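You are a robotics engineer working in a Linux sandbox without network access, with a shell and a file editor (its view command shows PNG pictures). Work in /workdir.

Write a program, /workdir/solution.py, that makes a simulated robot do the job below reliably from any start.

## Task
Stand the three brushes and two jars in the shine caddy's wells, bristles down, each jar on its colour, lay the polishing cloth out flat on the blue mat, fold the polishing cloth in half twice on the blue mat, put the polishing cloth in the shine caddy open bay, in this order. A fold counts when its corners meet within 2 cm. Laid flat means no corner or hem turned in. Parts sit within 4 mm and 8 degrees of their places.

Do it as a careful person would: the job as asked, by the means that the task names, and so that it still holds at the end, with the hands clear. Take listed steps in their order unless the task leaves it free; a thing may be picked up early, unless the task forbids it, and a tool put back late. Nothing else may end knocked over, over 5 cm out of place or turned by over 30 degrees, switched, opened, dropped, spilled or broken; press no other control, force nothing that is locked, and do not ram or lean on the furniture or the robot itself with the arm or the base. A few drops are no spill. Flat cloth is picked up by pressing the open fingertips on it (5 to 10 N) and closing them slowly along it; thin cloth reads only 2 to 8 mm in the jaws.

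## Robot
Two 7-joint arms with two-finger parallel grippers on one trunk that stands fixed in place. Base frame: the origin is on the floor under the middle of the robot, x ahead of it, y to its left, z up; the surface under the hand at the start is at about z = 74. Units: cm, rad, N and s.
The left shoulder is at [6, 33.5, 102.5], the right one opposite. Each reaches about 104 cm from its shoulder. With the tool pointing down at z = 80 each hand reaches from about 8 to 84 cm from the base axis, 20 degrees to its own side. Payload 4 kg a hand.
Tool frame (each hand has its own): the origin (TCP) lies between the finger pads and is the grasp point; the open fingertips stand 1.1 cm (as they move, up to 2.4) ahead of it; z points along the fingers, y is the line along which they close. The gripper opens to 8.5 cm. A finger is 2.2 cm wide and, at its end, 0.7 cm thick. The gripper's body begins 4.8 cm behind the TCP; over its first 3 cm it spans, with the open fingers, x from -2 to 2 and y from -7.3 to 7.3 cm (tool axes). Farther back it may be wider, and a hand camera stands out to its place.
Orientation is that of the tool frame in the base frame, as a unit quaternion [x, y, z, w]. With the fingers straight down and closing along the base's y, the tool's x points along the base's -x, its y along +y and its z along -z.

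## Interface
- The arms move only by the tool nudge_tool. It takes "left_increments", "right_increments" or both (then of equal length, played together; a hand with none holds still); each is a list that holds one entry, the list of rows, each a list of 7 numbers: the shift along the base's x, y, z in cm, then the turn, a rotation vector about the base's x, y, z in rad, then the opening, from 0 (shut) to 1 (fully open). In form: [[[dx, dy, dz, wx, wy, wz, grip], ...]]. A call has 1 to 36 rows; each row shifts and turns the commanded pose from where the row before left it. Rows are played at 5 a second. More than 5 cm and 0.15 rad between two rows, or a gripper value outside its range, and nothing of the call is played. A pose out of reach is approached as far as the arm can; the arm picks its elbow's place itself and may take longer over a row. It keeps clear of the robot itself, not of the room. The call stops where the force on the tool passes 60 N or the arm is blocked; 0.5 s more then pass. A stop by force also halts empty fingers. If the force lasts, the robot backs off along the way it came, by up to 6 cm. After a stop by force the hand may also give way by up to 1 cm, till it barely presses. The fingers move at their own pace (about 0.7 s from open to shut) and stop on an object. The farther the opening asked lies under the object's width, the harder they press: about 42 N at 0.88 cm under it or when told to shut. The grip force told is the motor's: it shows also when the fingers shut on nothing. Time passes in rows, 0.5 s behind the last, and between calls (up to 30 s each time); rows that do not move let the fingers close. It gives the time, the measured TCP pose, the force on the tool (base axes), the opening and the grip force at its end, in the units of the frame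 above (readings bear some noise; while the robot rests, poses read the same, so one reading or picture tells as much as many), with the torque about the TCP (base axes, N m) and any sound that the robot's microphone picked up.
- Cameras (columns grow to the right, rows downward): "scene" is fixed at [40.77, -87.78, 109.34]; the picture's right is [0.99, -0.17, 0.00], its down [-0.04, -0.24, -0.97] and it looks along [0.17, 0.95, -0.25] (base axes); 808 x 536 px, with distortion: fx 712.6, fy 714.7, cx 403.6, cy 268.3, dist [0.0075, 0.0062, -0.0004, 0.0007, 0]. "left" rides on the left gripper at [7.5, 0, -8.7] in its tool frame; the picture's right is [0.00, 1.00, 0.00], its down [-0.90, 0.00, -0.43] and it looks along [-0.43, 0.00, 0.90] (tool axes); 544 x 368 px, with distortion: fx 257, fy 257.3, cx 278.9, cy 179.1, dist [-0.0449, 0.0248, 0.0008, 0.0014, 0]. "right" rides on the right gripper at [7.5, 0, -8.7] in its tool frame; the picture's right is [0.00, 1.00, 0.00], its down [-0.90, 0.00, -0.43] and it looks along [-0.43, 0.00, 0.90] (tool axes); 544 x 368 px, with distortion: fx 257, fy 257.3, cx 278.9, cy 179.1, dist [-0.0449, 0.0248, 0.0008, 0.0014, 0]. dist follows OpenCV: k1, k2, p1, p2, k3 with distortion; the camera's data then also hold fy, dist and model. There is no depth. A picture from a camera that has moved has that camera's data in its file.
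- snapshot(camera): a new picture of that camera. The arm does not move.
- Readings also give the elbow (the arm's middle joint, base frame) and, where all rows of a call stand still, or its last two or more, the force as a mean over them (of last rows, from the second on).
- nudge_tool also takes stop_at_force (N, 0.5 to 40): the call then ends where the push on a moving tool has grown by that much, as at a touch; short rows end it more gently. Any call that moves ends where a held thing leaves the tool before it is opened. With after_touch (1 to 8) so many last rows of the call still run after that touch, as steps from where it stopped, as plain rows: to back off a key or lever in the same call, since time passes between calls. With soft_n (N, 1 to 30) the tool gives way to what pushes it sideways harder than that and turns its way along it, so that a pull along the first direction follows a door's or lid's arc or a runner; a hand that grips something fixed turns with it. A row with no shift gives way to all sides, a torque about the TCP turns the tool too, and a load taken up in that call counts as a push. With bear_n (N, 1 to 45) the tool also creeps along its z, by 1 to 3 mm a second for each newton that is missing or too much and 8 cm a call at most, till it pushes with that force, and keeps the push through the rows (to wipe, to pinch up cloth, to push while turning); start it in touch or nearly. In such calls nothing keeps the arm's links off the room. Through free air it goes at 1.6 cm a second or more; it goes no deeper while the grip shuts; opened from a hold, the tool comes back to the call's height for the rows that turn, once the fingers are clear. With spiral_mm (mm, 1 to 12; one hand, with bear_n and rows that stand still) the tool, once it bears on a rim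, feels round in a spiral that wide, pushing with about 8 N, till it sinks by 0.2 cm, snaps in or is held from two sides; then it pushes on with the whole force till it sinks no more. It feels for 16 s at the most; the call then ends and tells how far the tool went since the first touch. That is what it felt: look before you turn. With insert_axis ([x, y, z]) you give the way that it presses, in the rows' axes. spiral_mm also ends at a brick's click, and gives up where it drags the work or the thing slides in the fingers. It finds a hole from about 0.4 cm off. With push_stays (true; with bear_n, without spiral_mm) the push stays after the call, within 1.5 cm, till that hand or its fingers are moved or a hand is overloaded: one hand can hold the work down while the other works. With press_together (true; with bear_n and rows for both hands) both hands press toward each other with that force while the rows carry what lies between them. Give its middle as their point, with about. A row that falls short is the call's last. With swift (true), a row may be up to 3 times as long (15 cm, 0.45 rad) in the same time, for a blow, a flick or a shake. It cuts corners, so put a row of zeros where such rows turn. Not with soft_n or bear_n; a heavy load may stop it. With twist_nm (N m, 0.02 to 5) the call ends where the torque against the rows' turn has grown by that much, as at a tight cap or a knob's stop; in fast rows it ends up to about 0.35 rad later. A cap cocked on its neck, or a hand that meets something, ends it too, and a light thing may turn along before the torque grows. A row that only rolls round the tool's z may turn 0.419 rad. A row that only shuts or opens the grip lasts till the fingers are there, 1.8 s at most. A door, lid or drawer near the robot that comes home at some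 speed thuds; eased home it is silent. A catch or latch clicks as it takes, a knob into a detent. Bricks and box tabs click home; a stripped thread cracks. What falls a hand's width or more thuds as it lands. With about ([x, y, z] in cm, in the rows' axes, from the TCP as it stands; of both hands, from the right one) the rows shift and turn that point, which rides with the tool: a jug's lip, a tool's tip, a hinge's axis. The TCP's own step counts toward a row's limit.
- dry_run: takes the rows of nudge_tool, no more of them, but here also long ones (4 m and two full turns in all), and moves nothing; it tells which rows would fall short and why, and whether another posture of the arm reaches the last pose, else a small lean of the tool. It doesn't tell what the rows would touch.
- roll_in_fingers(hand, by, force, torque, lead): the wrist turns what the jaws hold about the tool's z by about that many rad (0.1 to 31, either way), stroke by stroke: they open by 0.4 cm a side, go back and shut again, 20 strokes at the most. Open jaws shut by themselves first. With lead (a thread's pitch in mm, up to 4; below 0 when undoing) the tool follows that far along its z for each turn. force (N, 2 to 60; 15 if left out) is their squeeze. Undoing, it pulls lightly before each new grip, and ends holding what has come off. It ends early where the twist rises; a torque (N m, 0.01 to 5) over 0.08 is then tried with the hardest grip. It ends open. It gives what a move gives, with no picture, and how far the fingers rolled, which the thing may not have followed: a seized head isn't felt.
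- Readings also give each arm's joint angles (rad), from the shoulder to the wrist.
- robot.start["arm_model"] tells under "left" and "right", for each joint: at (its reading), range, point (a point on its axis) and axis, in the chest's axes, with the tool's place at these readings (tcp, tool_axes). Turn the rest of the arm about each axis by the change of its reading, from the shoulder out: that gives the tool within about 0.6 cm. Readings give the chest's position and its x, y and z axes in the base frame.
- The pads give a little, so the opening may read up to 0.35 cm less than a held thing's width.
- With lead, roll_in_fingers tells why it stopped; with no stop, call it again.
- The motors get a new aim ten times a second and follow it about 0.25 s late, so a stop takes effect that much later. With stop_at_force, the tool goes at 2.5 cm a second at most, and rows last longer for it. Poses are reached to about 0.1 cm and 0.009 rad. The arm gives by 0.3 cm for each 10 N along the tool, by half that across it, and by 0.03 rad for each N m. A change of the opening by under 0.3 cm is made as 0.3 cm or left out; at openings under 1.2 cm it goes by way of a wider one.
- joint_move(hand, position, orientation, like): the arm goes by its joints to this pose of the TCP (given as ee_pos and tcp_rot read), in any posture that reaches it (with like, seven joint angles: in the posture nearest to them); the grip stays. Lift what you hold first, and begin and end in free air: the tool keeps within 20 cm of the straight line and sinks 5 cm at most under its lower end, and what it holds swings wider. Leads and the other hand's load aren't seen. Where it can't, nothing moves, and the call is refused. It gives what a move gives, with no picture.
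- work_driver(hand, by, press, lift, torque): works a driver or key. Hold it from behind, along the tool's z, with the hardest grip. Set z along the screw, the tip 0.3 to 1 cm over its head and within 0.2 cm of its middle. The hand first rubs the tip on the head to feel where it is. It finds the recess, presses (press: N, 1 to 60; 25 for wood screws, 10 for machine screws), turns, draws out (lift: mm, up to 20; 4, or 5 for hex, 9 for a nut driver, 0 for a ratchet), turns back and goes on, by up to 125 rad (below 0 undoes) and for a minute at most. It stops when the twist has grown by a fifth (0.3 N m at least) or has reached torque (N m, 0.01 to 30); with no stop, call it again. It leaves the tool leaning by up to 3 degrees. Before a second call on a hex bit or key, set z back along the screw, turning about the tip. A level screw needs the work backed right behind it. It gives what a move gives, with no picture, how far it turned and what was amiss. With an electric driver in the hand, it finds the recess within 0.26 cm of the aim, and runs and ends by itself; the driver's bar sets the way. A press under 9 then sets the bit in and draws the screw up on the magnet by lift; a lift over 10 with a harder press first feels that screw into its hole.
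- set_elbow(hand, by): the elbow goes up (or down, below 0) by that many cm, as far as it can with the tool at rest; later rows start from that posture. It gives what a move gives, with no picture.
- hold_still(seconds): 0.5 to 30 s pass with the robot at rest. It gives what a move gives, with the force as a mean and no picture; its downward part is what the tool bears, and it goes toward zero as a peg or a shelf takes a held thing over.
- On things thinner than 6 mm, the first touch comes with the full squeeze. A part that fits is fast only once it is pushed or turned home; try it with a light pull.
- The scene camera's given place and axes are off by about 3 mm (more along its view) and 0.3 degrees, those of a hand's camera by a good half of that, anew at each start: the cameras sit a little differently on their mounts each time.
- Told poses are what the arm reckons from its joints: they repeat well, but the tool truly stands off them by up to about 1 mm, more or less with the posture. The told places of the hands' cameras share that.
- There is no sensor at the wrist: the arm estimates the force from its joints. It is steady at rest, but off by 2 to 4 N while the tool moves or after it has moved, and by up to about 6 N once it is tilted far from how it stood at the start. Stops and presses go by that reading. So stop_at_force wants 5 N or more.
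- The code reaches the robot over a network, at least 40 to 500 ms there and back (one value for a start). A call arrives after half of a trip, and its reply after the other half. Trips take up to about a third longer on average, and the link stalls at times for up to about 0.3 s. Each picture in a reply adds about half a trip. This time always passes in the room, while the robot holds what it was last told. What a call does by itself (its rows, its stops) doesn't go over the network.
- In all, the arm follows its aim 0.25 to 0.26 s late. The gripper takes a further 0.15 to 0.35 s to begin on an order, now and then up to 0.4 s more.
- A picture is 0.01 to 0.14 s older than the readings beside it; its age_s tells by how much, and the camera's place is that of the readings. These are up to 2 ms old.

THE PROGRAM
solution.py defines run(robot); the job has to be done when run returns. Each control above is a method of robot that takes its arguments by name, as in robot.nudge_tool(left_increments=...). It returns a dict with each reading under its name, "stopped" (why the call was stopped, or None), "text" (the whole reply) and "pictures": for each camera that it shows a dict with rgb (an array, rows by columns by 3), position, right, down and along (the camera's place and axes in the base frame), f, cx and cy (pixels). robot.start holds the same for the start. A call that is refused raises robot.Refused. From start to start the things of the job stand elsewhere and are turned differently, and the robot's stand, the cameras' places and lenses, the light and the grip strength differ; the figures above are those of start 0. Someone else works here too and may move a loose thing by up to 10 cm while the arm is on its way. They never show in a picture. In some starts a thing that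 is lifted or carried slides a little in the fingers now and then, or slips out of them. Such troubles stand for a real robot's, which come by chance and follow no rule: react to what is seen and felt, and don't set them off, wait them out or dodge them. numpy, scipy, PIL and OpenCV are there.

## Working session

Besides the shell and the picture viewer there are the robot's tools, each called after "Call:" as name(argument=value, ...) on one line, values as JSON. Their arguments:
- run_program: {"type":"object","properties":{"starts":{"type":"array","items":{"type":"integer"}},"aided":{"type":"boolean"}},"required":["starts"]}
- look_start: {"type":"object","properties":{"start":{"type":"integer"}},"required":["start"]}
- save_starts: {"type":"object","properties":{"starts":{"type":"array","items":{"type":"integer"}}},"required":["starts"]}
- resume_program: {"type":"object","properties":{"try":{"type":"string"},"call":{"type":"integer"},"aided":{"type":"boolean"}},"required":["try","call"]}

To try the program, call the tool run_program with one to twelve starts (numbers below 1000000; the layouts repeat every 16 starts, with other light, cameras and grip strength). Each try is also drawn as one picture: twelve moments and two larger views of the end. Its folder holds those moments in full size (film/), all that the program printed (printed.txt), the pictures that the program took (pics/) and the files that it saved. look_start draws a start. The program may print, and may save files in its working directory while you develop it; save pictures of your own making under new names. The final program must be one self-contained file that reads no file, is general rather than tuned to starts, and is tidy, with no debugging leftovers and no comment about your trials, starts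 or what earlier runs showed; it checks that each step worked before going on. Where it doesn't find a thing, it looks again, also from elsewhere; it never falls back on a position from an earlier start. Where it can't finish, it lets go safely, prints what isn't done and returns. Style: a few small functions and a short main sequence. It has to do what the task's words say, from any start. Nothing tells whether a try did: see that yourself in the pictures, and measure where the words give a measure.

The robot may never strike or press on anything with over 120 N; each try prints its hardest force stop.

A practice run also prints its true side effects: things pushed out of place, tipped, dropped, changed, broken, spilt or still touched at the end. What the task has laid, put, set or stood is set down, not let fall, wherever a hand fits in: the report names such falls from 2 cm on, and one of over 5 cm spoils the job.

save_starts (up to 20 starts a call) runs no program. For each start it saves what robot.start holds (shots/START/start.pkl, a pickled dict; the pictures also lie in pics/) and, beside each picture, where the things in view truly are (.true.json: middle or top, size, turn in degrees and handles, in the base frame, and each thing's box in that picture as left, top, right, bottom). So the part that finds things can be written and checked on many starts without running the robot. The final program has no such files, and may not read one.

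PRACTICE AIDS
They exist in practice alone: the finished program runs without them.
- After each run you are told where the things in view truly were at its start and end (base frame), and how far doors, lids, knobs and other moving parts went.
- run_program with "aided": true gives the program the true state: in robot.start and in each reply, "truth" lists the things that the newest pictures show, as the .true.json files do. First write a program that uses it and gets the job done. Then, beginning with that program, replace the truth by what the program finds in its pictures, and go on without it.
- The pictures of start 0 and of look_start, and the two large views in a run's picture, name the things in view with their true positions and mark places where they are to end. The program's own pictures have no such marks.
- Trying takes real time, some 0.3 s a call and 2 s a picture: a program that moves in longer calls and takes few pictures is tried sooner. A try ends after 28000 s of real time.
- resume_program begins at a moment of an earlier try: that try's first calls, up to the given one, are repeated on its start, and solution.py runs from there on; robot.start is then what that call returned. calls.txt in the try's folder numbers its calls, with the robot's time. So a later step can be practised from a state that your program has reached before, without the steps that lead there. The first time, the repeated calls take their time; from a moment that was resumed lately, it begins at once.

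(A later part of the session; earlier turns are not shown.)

```bash
cd /workdir && cat dev/fold_v7.py; cat dev/u5.py
```

```text
# ---------------------------------------------------------------- folding the cloth and putting it away

OVERHANG = 1.9


def show_box(cloth, what):
    frame = cloth.frame()
    print("## box", what, frame.mean(0).round(1), sides_of(frame).round(1), cloth.distance(frame).round(1), np.round(sorted(cv2.minAreaRect(cloth.outline.astype(np.float32))[1]), 1), round(area(cloth.outline)))


def slide(arms, spot, yaw, shift, by=0):
    """Presses the left hand's open fingertips on the cloth and takes it along by a shift and a turn."""
    lean = least_lean("left", [at(spot, MAT + 8), at(spot + shift, MAT + 8)], yaw, 0 if by else 5)
    turn = aim(yaw, lean)
    reach(arms, {"left": (tcp_over(spot, turn, 8) + 5 * UP, turn, 8)})
    touch(arms, "left", spot, turn, 8, 2.5)
    start = arms.place["left"] - 0.25 * UP
    reach(arms, {"left": (start,)}, *[{"left": (start + share * at(shift, -0.05), aim(yaw + share * by, lean))}
                                      for share in np.linspace(0, 1, 2 + int(abs(by) / 4))[1:]], step=0.6, rest=1)
    reach(arms, {"left": (arms.place["left"] + 6 * UP,)})


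def turn_quarter(arms, mat, cloth, by):
    """Turns the folded cloth where it lies, clear of the table's edge; the cloth as it then lies."""
    frame = cloth.frame()
    middle, radius = frame.mean(0), np.linalg.norm(frame[0] - frame[2]) / 2
    goal = np.array([max(middle[0], mat.edge + radius + 1), np.clip(middle[1], *(mat.middle[1] + np.array([-1, 1]) * max(16 - radius, 0)))])
    slide(arms, middle, -45 - by / 2, goal - middle, by - bearing(frame[0] + frame[3] - frame[1] - frame[2]))
    return see(arms, mat, "turned")


def slide_to_edge(arms, mat, cloth):
    """Slides the cloth till its near end juts over the table's edge; its frame."""
    for _ in range(4):
        frame = cloth.frame()
        near, far = frame[1:3].mean(0), frame[[0, 3]].mean(0)
        shift = mat.edge - OVERHANG - near[0]
        print("## overhang", (mat.edge - frame[1:3, 0]).round(2))
        if abs(shift) < 0.35:
            return frame
        slide(arms, near + [3.8, 0] if shift < 0 else far - [3.5, 0], 0, np.array([shift + 0.2 * np.sign(shift), 0]))
        cloth = Cloth(survey(arms, "left", np.array([mat.edge + 12, near[1]])), mat, MAT + 0.3)
        meet(arms, "slid")
    raise Failed("the cloth could not be slid to the table's edge")


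def holding_end(width, middle, height, tilt, yaw=0, gap=None, apart=0):
    """Both hands at the corners of the cloth's end, their pads in one plane that is tilted away from the robot."""
    along = at(np.sin(np.radians(tilt)) * heading(yaw), -np.cos(np.radians(tilt)))
    poses = {}
    for hand, inset, back, lean in (("left", 1.9, 0.4, 48), ("right", 1.4, 0, np.clip(40 - 1.4 * width, 5, 22))):
        tips = at(middle + SIDE[hand] * (width / 2 - inset + apart) * heading(yaw + 90), MAT + height) - back * along
        poses[hand] = (*tips_at(tips, aim(yaw - 90 * SIDE[hand], lean, tilt * SIDE[hand])), gap)
    return poses


def take_end(arms, mat, cloth, thickness):
    """Takes all layers of the cloth's near end by their faces and lifts it; the width and the y of that end."""
    left, right = slide_to_edge(arms, mat, cloth)[1:3]
    width, y, yaw = np.linalg.norm(left - right), (left[1] + right[1]) / 2, np.clip(bearing(left - right) - 90, -3, 3)
    depth = (left[0] + right[0]) / 2 + 2.0 - mat.edge

    def pose(ahead, height, tilt=76, gap=None, apart=0):
        return holding_end(width, np.array([mat.edge + ahead, y]), height, tilt, yaw, gap, apart)

    arms.raise_elbows()
    reach(arms, pose(5, 18, 35, 7.5, 2), pose(0, 6, 55), pose(-2.2, 2.5, 68), step=3)
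    reach(arms, pose(-2.2, -0.3), pose(0.3, -0.3), pose(0.3, 1.3), pose(-0.1, 3.0), step=1.2)
    reach(arms, pose(-0.2, 2.5, gap=5), pose(-0.5, 2.0, gap=2.4), rest=2, step=1)
    reach(arms, pose(depth + 0.2, 2.2), rest=1, step=0.5)
    arms.look("right"); arms.look("left")
    arms.move(pose(depth, 1.4, gap=0), rest=2)
    print("## w", arms.width("left"), arms.width("right"))
    meet(arms, "gripped")
    if not all(holds_cloth(arms, hand, thickness) for hand in HANDS):
        arms.move(pose(depth, 1.8, gap=2.4), rest=2)
        reach(arms, pose(-4, 2.5), pose(0, 18, 35, apart=5), step=2)
        raise Failed("the fingers did not get all layers")
    reach(arms, pose(2.3, 6, 55), step=2)
    return width, y


def leave_end(arms, width, middle, height, tilt, yaw=0):
    """Opens the fingers a little and draws them back off the cloth's end."""
    arms.move({hand: (None, None, 1.6) for hand in HANDS}, rest=1)
    back = middle - 3.5 * np.sin(np.radians(tilt + 10)) * heading(yaw)
    reach(arms, holding_end(width, back, height + 2.2, tilt, yaw), step=1)
    reach(arms, holding_end(width, back, 16, 20, yaw, apart=4))


def lying_end(cloth, limit, width):
    """The middle of the end that lies nearer to the robot than the limit, and the way into the cloth from there."""
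    rim = cloth.outline[cloth.outline[:, 0] < limit]
    if len(rim) < 100 or abs(np.ptp(rim[:, 1]) - width) > 3:
        raise Failed("the cloth's lower end is not in sight")
    left, right = (rim[np.argmax(rim @ [-1, side])] for side in (1, -1))
    return (left + right) / 2, np.clip(bearing(left - right) - 90, -10, 10)


def fold(arms, mat, cloth, length, thickness):
    """Draws the cloth's free end over the table's edge on to the mat and lays the held end back on it."""
    width, y = take_end(arms, mat, cloth, thickness)
    start = mat.near + 0.8

    def pose(x, height, tilt):
        poses = (holding_end(width, np.array([x, y]), height * length, tilt + more) for more in range(40))
        return next(pose for pose in poses if all(reaches(hand, *pose[hand][:2]) for hand in HANDS))

    reach(arms, pose(mat.edge + 4, 0.6, 30), pose(mat.edge - 2.7, 1.03, 10), step=2, rest=3)
    meet(arms, "hang")
    reach(arms, pose(mat.edge - 2.7, 0.82, 10), pose(mat.edge + 0.16 * length, 0.73, 5), pose(mat.edge + 0.4 * length, 0.64, 5),
          pose(start + 0.72 * length, 0.47, 8), pose(start + 0.48 * length, 0.39, 8), step=1.5, rest=1)
    meet(arms, "half")
    end, yaw = lying_end(Cloth(arms.look("left"), mat, MAT + 0.25), start + 0.2 * length, width)
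    print("## end", end.round(2), round(yaw, 1))
    reach(arms, *[holding_end(width, end + ahead * heading(yaw), height, tilt, yaw)
                  for ahead, height, tilt in ((0.3 * length, 0.29 * length, 25), (5, 5, 36), (1.4, 2.0, 42))], step=1.2, rest=1)
    meet(arms, "down")
    leave_end(arms, width, end + 1.4 * heading(yaw), 2.0, 42, yaw)
    return see(arms, mat, "folded")


def put_away(arms, mat, cloth, caddy):
    """Lets the folded cloth hang by its corners and lays it into the bay, drawing it towards the robot."""
    width, y = take_end(arms, mat, cloth, 0.3)
    floor, end = caddy[2] + CADDY_FLOOR - MAT, BAY_MIDDLE - CLOTH_LONG / 4 + 1.6

    def pose(ahead, height, tilt):
        return holding_end(width, spot_on(caddy, end + ahead, 0), floor + height, tilt, caddy[3])

    reach(arms, holding_end(width, np.array([mat.edge + 8, y]), 15, 25), holding_end(width, np.array([mat.edge + 13, y]), 21, 15), step=2)
    reach(arms, pose(14, 20, 15), ease=True, step=3, rest=3)
    meet(arms, "hang3")
    reach(arms, pose(14, 14, 15), pose(11, 12, 20), pose(4.5, 5.8, 26), pose(0, 2.2, 28), step=1.2, rest=1)
    meet(arms, "down3")
    leave_end(arms, width, spot_on(caddy, end, 0), floor + 2.2, 28, caddy[3])
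def close_up(arms, mat, cloth):
    corner = cloth.frame()[0]
    turn = aim(-20, 30)
    reach(arms, {'left': (at(corner - [4, -1], MAT + 6), turn, OPEN)}, rest=1)
    print('## hand stack'); arms.look('left')
def run(robot):
    arms = Arms(Spy(robot))
    key = int(abs(robot.start['left_ee_pos'][0]) * 100 + 0.5)
    DEEP[0] = key % 2 == 0
    TILTS[:] = np.roll([10, 22, 35], key // 2 % 3).tolist()
    LIMIT[0] = 520
    print('## deep', DEEP[0], TILTS)
    arms.turn_cameras_up()
    arms.move({'right': ([50, -38, 102], aim(30, 30))})
    try:
        mat = find_mat(arms)
        print('## mat', mat.middle, mat.left)
        centre_cameras(arms, mat)
        try:
            cloth = spread(arms, mat)
        except Failed:
            cloth = look_at_cloth(arms, mat)
            if flaw(cloth) > 1.8: raise
        fold_lengthwise(arms, mat, cloth)
        cloth = see(arms, mat, 'f1')
        fold_crosswise(arms, mat, cloth)
        cloth = see(arms, mat, 'f2')
        close_up(arms, mat, cloth)
        take_packet(arms, mat, cloth)
        lay_packet(arms, mat.above(-13.5, 0, 0), 0, INTO_BAY)
        leave_packet(arms)
        cloth = see(arms, mat, 'moved')
        close_up(arms, mat, cloth)
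    except Failed as trouble:
        print('## FAILED', trouble)
```

```bash
cd /workdir && cat src/shapes.py src/parts.py
```

```text
# ---------------------------------------------------------------- finding rigid things by their edges
# A pose is (x, y, z of the foot, yaw). An edge point is (u, v, normal u, normal v, lowest and highest height);
# its normal points to the side where the thing's tint is weaker.

def circle(u, v, radius, low, high, sign=1):
    return [[*([u, v] + radius * heading(a)), *(sign * heading(a)), low, high] for a in range(0, 360, 12)]


def oblong(u, v, long, wide, low, high, sign=1):
    across, along = (np.linspace(0.6 - size / 2, size / 2 - 0.6, 6 + int(1.5 * size)) for size in (wide, long))
    return ([[u + s * long / 2, v + t, s * sign, 0, low, high] for s in (1, -1) for t in across]
            + [[u + t, v + s * wide / 2, 0, s * sign, low, high] for s in (1, -1) for t in along])


def leaning(profile, tilt):
    """Edges, seen from above, of a round thing given as (height, radius) that leans along u; and its middle's height."""
    heights = np.linspace(profile[0][0], profile[-1][0], 60)
    rings = [[[*(np.interp(h, *np.transpose(profile)) * heading(a)), h - heights.mean()] for a in range(0, 360, 6)] for h in heights]
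    points = Rotation.from_euler("y", tilt, degrees=True).apply(np.vstack(rings))
    middle, cells = -points[:, 2].min(), np.round(points[:, :2] / 0.05).astype(np.int32) + 120
    mask = np.zeros((240, 240), np.uint8)
    for ring in cells.reshape(60, -1, 2):
        cv2.fillConvexPoly(mask, ring, 1)
    mask = cv2.morphologyEx(mask, cv2.MORPH_CLOSE, disc(3))
    rim = (cv2.findContours(mask, cv2.RETR_EXTERNAL, cv2.CHAIN_APPROX_NONE)[0][0][:, 0] - 120) * 0.05
    edges = []
    for spot, step in zip(rim[::6], (np.roll(rim, -4, 0) - np.roll(rim, 4, 0))[::6]):
        away = np.linalg.norm(points[:, :2] - spot, axis=1)
        near = points[away < away.min() + 0.04, 2] + middle
        edges.append([*spot, *unit([-step[1], step[0]]), near.min(), near.max()])
    return edges, middle


def axes_of(pose):
    return np.array([heading(pose[3]), heading(pose[3] + 90)])


def spot_on(pose, u, v):
    return pose[:2] + np.array([u, v]) @ axes_of(pose)


class Shape:
    """The edges of a thing, and the mix of colour channels in which they show."""

    def __init__(self, tint, edges, contrast, cell, yaws=(0,)):
        self.tint, self.edges = np.array(tint, np.float32), np.array(edges)
        self.contrast, self.cell, self.yaws = contrast, cell, yaws

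    def shade(self, rgb):
        return np.log(rgb.astype(np.float32) + 12) @ self.tint

    def slopes(self, plan):
        """How the tint falls off across a map, with weak edges damped and strong ones levelled."""
        down, across = np.gradient(-cv2.GaussianBlur(self.shade(plan.rgb), (0, 0), 1.0))
        return np.array([across, down]) / (np.hypot(across, down) + self.contrast / 6)

    def search(self, picture, foot, low, high, count=1):
        """The likeliest poses of the thing, standing on the level foot between the corners low and high."""
        heights = np.round(self.edges[:, 4:].sum(1) / self.cell / 10) * self.cell * 5
        plans = {height: Plan(picture, foot + height, low, high, self.cell) for height in set(heights)}
        slopes = {height: self.slopes(plan) for height, plan in plans.items()}
        half = int(np.linalg.norm(self.edges[:, :2], axis=1).max() / self.cell) + 1
        scores = []
        for yaw in self.yaws:
            scores.append(0)
            for height, slope in slopes.items():
                edges, axes = self.edges[heights == height], axes_of([0, 0, 0, yaw])
                column, row = np.round(edges[:, :2] @ axes / self.cell).astype(int).T + half
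                for layer, weights in zip(slope, (edges[:, 2:4] @ axes).T):
                    kernel = np.zeros((2 * half + 1, 2 * half + 1), np.float32)
                    np.add.at(kernel, (row, column), weights)
                    scores[-1] += cv2.filter2D(layer, -1, kernel, borderType=cv2.BORDER_CONSTANT)
        best, turn, xy = np.max(scores, 0), np.argmax(scores, 0), plans[heights[0]].xy
        poses = []
        for _ in range(count):
            cell = np.unravel_index(np.argmax(best), best.shape)
            poses.append(np.array([*xy[cell], foot, self.yaws[turn[cell]]]))
            best[np.linalg.norm(xy - xy[cell], axis=2) < 2] = -np.inf
        return poses

    def fit(self, picture, pose, reach=0.5, level=False):
        """The pose that best explains the edges near a guess, and the share of the edge points that agree."""
        pose = np.array(pose, float)
        for span in (reach, 0.6 * reach, 0.2, 0.15, 0.15):
            arm, normal = self.edges[:, :2] @ axes_of(pose), self.edges[:, 2:4] @ axes_of(pose)
            outward = np.sum((pose[:2] + arm - picture["position"][:2]) * normal, axis=1)
            z = pose[2] + np.where(outward < 0, self.edges[:, 4], self.edges[:, 5])
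            steps = np.arange(-span - 0.1, span + 0.101, 0.02)
            xy = (pose[:2] + arm)[:, None] + steps[:, None] * normal[:, None]
            shade = cv2.GaussianBlur(self.shade(sample(picture, np.dstack([xy, 0 * xy[..., 0] + z[:, None]]))), (9, 1), 2)
            drop = shade[:, :-10] - shade[:, 10:]
            offset, weight = steps[5 + np.argmax(drop, 1)], np.clip(drop.max(1) / self.contrast, 0, 1)
            rates = np.column_stack([normal, outward / (picture["position"][2] - z) * (not level), np.radians(
                arm[:, 0] * normal[:, 1] - arm[:, 1] * normal[:, 0]) * (len(self.yaws) > 1)])
            change = least_squares(lambda d: np.r_[weight * (rates @ d - offset), 0.1 * d], np.zeros(4),
                                   loss="cauchy", f_scale=span / 4).x
            pose += change
        return pose, np.mean((weight > 0.5) & (np.abs(rates @ change - offset) < 0.09))

    def find(self, picture, feet, middle, count=1, half=(27, 20)):
        """Fitted poses with their agreement, the best first and no two at one place."""
        low, high = np.subtract(middle[:2], half), np.add(middle[:2], half)
        fits = [self.fit(picture, pose, 3 * self.cell) for foot in feet for pose in self.search(picture, foot, low, high, count)]
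        found = []
        for pose, agreement in sorted(fits, key=lambda fit: -fit[1]):
            if all(np.linalg.norm(pose[:2] - other[:2]) > 2.5 for other, _ in found):
                found.append((pose, agreement))
        return found


JAR_WELLS, DAUBER_WELLS, BRUSH_SLOT = [(7.4, 5.6), (14.6, 5.6)], [(14.6, -0.2), (7.4, -0.2)], (11.0, -6.0)
BAY_MIDDLE, BAY_LONG, BAY_WIDE = -6.65, 21.3, 16.8
CADDY_HEIGHT, CADDY_FLOOR = 2.8, 0.8

CADDY = Shape([1, 0, -0.6], oblong(0, 0, 36, 18.2, 2.8, 2.8) + oblong(*BRUSH_SLOT, 10.2, 3.8, 2.8, 2.8, -1)
              + sum((circle(*well, 2.5, 2.8, 2.8, -1) for well in JAR_WELLS), [])
              + sum((circle(*well, 1.6, 2.8, 2.8, -1) for well in DAUBER_WELLS), []), 0.1, 0.3, range(-90, 91, 2))
JAR = Shape([0, 1, 0], circle(0, 0, 1.93, 4.2, 4.2) + circle(0, 0, 1.68, 4.2, 4.2, -1), 0.08, 0.08)
DAUBER = Shape([0, 1, 0], circle(0, 0, 1.5, 1.5, 2.6) + circle(0, 0, 0.87, 7.0, 7.0), 0.1, 0.1)
BRUSH = Shape([1, -2, 1], oblong(0, 0, 10, 3.6, 2.2, 3.5), 0.15, 0.2, range(-90, 90, 4))


def tipped_shapes(tint, profile, tilts, contrast):
    """(shape, tilt, height of the middle) of a round thing at each of the tilts."""
    outlines = [leaning(profile, tilt) for tilt in tilts]
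    return [(Shape(tint, edges, contrast, 0.2, range(-180, 180, 12) if tilt % 180 else (0,)), tilt, middle)
            for tilt, (edges, middle) in zip(tilts, outlines)]


TIPPED_JARS = tipped_shapes([0, 0, -1], [(0, 2.4), (4.2, 2.4)], (40, 90, 180), 0.3)
TIPPED_DAUBERS = tipped_shapes([0, 1, 0], [(1.45, 1.5), (2.7, 1.5), (3.3, 0.75), (6.4, 0.78), (7.1, 0.87), (7.6, 0.7), (7.8, 0.3)],
                               (25, 50, 75, 98), 0.1)


# ---------------------------------------------------------------- standing the parts in the caddy

Part = namedtuple("Part", "name shape tipped height discs radius width grip sure")
JAR_PART = Part("jar", JAR, TIPPED_JARS, 4.2, [0], 2.4, 4.8, 4.6, 0.7)
BRUSH_PART = Part("shine brush", BRUSH, [], 4.0, [-3.4, 0, 3.4], 2.0, 3.6, 4.6, 0.55)
DAUBER_PART = Part("dauber brush", DAUBER, TIPPED_DAUBERS, 7.8, [0], 1.5, 1.75, 7.2, 0.58)
GRIP_LEAN = 35
HOVER = TABLE + 12.5


def look_down(arms, spot, z, yaw=0, lean=25, gap=OPEN):
    """A picture by the right hand from straight above the spot."""
    turn = aim(yaw, lean)
    arms.move({"right": (at(arms.place["right"], max(arms.place["right"][2], HOVER)),)},
              {"right": (at(spot[:2] - turn.apply(CAMERA)[:2], z), turn, gap)}, rest=1)
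    return arms.look("right")


def view_caddy(arms, near=None):
    """The caddy's pose and a picture from above it."""
    for spot in [near] * (near is not None) + list(np.array([(69.0, -22), (66, -36), (66, -6)])):
        picture = look_down(arms, spot, TABLE + 24)
        caddy, agreement = CADDY.find(picture, [TABLE], spot, half=(30, 30))[0]
        if np.linalg.norm(caddy[:2] - spot[:2]) > 4 and agreement > 0.3:
            picture = look_down(arms, caddy, TABLE + 24)
            caddy, agreement = CADDY.fit(picture, caddy, 0.8)
        print("## caddy", caddy, round(agreement, 2))
        if agreement > 0.35:
            return caddy, picture
    raise Failed("the caddy was not found")


def views_around(arms, caddy, picture):
    """The picture in hand, then pictures from other places around the caddy."""
    yield picture
    for shift in ((6, 10), (6, -10), (-12, 8), (-12, -8)):
        yield look_down(arms, caddy[:2] + shift, TABLE + 24)


def redness(picture, spot, z):
    colours = sample(picture, [[at(spot[:2] + 1.3 * heading(a), z) for a in range(0, 360, 10)]])[0] + 4.0
    return np.percentile(colours[:, 0] / colours[:, 2], 70)


def place_of(caddy, well):
    """The pose of a part that stands in the well."""
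    return np.array([*spot_on(caddy, *well), caddy[2] + CADDY_FLOOR, caddy[3]])


def apart(pose, others, distance):
    return all(np.linalg.norm(pose[:2] - other[:2]) > distance for other in others)


def upright_parts(picture, caddy, part, seated):
    """Poses of the parts of one kind that stand upright outside the wells given as seated."""
    found = part.shape.find(picture, caddy[2] + np.array([0.5, CADDY_HEIGHT]), caddy, 4)
    print("##  ", part.name, [(pose.round(1).tolist(), round(agreement, 2)) for pose, agreement in found[:3]])
    return [pose for pose, agreement in found
            if agreement > part.sure and apart(pose, [place_of(caddy, well) for well in seated], 2.0)]


def is_seated(picture, caddy, part, well):
    pose, agreement = part.shape.fit(picture, place_of(caddy, well), 0.3, level=True)
    print("## seated?", part.name, pose - place_of(caddy, well), round(agreement, 2))
    return agreement > 0.75 * part.sure and np.linalg.norm(pose[:2] - spot_on(caddy, *well)) < 0.35


def grip_part(arms, part, place, turn, gap):
    """Comes down on the place with open fingers and shuts them."""
    arms.move({"right": (at(place, max(HOVER, place[2] + 3)), turn, gap)})
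    if not arms.move({"right": (place,)}, step=0.6, stop_at_force=6) and arms.tcp("right")[2] > place[2] + 0.8:
        raise Failed(f"the fingers met something on their way to the {part.name}")
    arms.move({"right": (None, None, 0)}, rest=1)
    print("## width", arms.width("right"))
    if arms.width("right") < part.width - 0.7:
        raise Failed(f"the {part.name} was missed")


def take_part(arms, part, pose, yaw):
    """Looks at an upright part from close by and grips it."""
    gap = part.width + 1.8
    pose, agreement = part.shape.fit(look_down(arms, pose, HOVER, yaw, GRIP_LEAN, gap + 1), pose, 0.8)
    print("## close", pose, round(agreement, 2), true_pose(arms, pose))
    if agreement < 0.7 * part.sure:
        raise Failed(f"the {part.name} has been moved")
    grip_part(arms, part, pose[:3] + part.grip * UP, aim(pose[3] if part is BRUSH_PART else yaw, GRIP_LEAN), gap)


def bring(arms, part, *legs, **options):
    """A move after which the right hand must still hold the part."""
    arms.move(*({"right": leg} for leg in legs), **options)
    if arms.width("right") < 0.3 * part.width or "left the tool" in arms.reading["text"]:
        raise Failed(f"the {part.name} slipped out of the fingers")


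def carry_level(part, pose, caddy, well, others):
    """The lowest level for the part's foot at which it clears the caddy and the other parts on its way."""
    corner = spot_on(caddy, 1, well[1])
    way = np.vstack([np.linspace(pose[:2], corner, 20), np.linspace(corner, spot_on(caddy, *well), 10)])
    way = np.vstack([way + u * heading(caddy[3]) for u in part.discs])
    tops = [place[2] + other.height + 0.8 for other, place in others for u in other.discs
            if np.linalg.norm(way - spot_on(place, u, 0), axis=1).min() < part.radius + other.radius + 0.7]
    return max([caddy[2] + CADDY_HEIGHT + 1.4, pose[2] + 1.5] + tops)


def sight_well(arms, part, caddy, well, z):
    """Holds the part short of its well; the poses of the caddy and of the part as one picture shows them."""
    for _ in range(3):
        bring(arms, part, (at(spot_on(caddy, 1, well[1]), z), aim(caddy[3], GRIP_LEAN)), ease=True, rest=1, step=3)
        picture = arms.look("right")
        seen, agreement = CADDY.fit(picture, caddy, 0.6)
        if agreement > 0.3:
            break
        caddy = CADDY.find(picture, [TABLE], caddy, half=(30, 30))[0][0]
    else:
        raise Failed("the wells are not in sight")
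    held, part_seen = np.array([*arms.tcp("right") - part.grip * UP, caddy[3]]), 0
    if part is not DAUBER_PART:
        held, part_seen = part.shape.fit(picture, held, 0.6)
    print("## held", held, round(part_seen, 2), true_pose(arms, held), "caddy", round(agreement, 2), true_pose(arms, seen, 1))
    return seen, held


def seat_part(arms, part, caddy, well, level):
    """Carries the held part over its well, lines it up by sight and lowers it in; True if it went in."""
    z = level + part.grip
    bring(arms, part, (at(arms.place["right"], z),), ease=True, step=1.5)
    caddy, held = sight_well(arms, part, caddy, well, z)
    goal = place_of(caddy, well)[:3] + arms.place["right"] - held[:3]
    turn = aim(angles(arms.turn["right"])[0] + (caddy[3] - held[3]) * (part is BRUSH_PART), GRIP_LEAN)
    bring(arms, part, (at(goal, z), turn), (goal + 3.2 * UP,), ease=True, step=3)
    bring(arms, part, (goal - 0.5 * UP,), step=0.25, stop_at_force=6)
    print("## lowered", arms.tcp("right") - goal, arms.force("right"))
    if arms.tcp("right")[2] > goal[2] + 1.3:
        bring(arms, part, (), rest=1, bear_n=8, spiral_mm=4, insert_axis=[0, 0, -1])
        print("## spiral", arms.tcp("right") - goal, arms.force("right"))
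    return arms.tcp("right")[2] < goal[2] + 1.3


def set_in_bay(arms, part, caddy, others, turn):
    """Lowers the held part on to the freest spot of the bay."""
    def room(spot):
        return min([9] + [np.linalg.norm(spot_on(caddy, *spot) - spot_on(pose, u, 0)) for other, pose in others for u in other.discs])
    spot = spot_on(caddy, *max([(u, v) for u in (-10.5, -7, -3.5) for v in (0, -3.5, 3.5)], key=room))
    bring(arms, part, (at(arms.place["right"], HOVER + 1),), (at(spot, HOVER + 1), turn), ease=True, step=3)
    bring(arms, part, (at(spot, caddy[2] + CADDY_FLOOR + 0.5),), step=0.4, stop_at_force=5)


def release_part(arms):
    if arms.gap["right"] == 0:
        arms.move({"right": (None, None, min(arms.width("right") + 1.3, OPEN))}, rest=1)
    arms.move({"right": (at(arms.place["right"], max(arms.place["right"][2], HOVER)),)}, step=2)


def find_tipped(picture, caddy, part, middle, half, taken):
    """(agreement, pose, tilt, height of the middle) of what looks most like a part that has tipped over."""
    wells = [place_of(caddy, well) for well in JAR_WELLS]
    return max([(0, None, 0, 0)] + [(agreement, pose, tilt, height) for shape, tilt, height in part.tipped
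                for pose, agreement in shape.find(picture, [caddy[2] + CADDY_FLOOR], middle, 4, half)
                if apart(pose, taken, 3) and apart(pose, wells, 1.5)], key=lambda found: found[0])


def stand_up(arms, part, caddy, pose, others):
    """Grips a tipped part across its axis, turns it upright as far as the arm allows and sets it in the bay."""
    agreement, pose, tilt, height = find_tipped(look_down(arms, pose, HOVER + 3), caddy, part, pose, (9, 9), [p for _, p in others])
    print("## tipped", agreement, pose, tilt, height, truth(arms, part.name))
    if agreement < 0.5:
        raise Failed(f"the {part.name} is not to be made out")
    yaw = wrap(pose[3], 180)
    by = min(tilt, 98) * (1 if abs(wrap(pose[3])) <= 90 or part is JAR_PART and tilt >= 90 else -1)
    lean = np.clip(20 - by / 2, -22, 60)
    place = at(pose, max(pose[2] + height, caddy[2] + CADDY_FLOOR + 2.3))
    if not reaches("right", at(place, HOVER), aim(yaw, lean)):
        lean, by = GRIP_LEAN, 0
    grip_part(arms, part, place, aim(yaw, lean), part.width + 2.2)
    set_in_bay(arms, part, caddy, others, aim(0, lean + by))


def next_step(arms, caddy, picture, jobs, seated):
    """Seats the first part that stands ready, else stands one up that has tipped over."""
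    todo = [(part, well) for part, well in jobs if well not in seated]
    for picture in views_around(arms, caddy, picture):
        loose = [(part, pose) for part in {part.name: part for part, _ in todo}.values()
                 for pose in upright_parts(picture, caddy, part, seated)]
        others = loose + [(part, place_of(caddy, well)) for part, well in jobs if well in seated]
        for part, well in todo:
            poses = [pose for kind, pose in loose if kind is part and (part is not JAR_PART or
                     (redness(picture, pose, pose[2] + part.height) > 1.3) == (well == jobs[-2][1]))]
            if poses:
                pose = min(poses, key=lambda pose: pose[1])
                others = [other for other in others if other[1] is not pose]
                level = max(carry_level(part, pose, caddy, well, others), (caddy[2] + 7) * (len(loose) < len(todo)))
                take_part(arms, part, pose, caddy[3])
                if seat_part(arms, part, caddy, well, level):
                    return seated.append(well)
                return set_in_bay(arms, part, caddy, others, arms.turn["right"])
        for part, _ in todo:
            agreement, pose = find_tipped(picture, caddy, part, caddy, (27, 20), [pose for _, pose in others])[:2]
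            if agreement > 0.55:
                return stand_up(arms, part, caddy, pose, others)
    raise Failed(f"the {todo[0][0].name} was not found")


def stand_parts(arms):
    """Stands the brushes and jars in their wells, in an order that leaves room for the fingers."""
    caddy, _ = view_caddy(arms)
    caddy, picture = view_caddy(arms, caddy)
    black, brown = sorted(JAR_WELLS, key=lambda well: redness(picture, place_of(caddy, well), caddy[2] + CADDY_FLOOR))
    jobs = [(DAUBER_PART, DAUBER_WELLS[0]), (BRUSH_PART, BRUSH_SLOT), (DAUBER_PART, DAUBER_WELLS[1]),
            (JAR_PART, brown), (JAR_PART, black)]
    seated = []
    for _ in range(20):
        try:
            next_step(arms, caddy, picture, jobs, seated)
        except Failed as trouble:
            print("## trouble", trouble)
        release_part(arms)
        if len(seated) == len(jobs):
            picture = look_down(arms, spot_on(caddy, 9, 0), TABLE + 20)
            caddy = CADDY.fit(picture, caddy, 0.6)[0]
            seated = [well for part, well in jobs if is_seated(picture, caddy, part, well)]
            if len(seated) == len(jobs):
                return caddy
        caddy, picture = view_caddy(arms, caddy)
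    raise Failed("not all parts stand in their wells")
```

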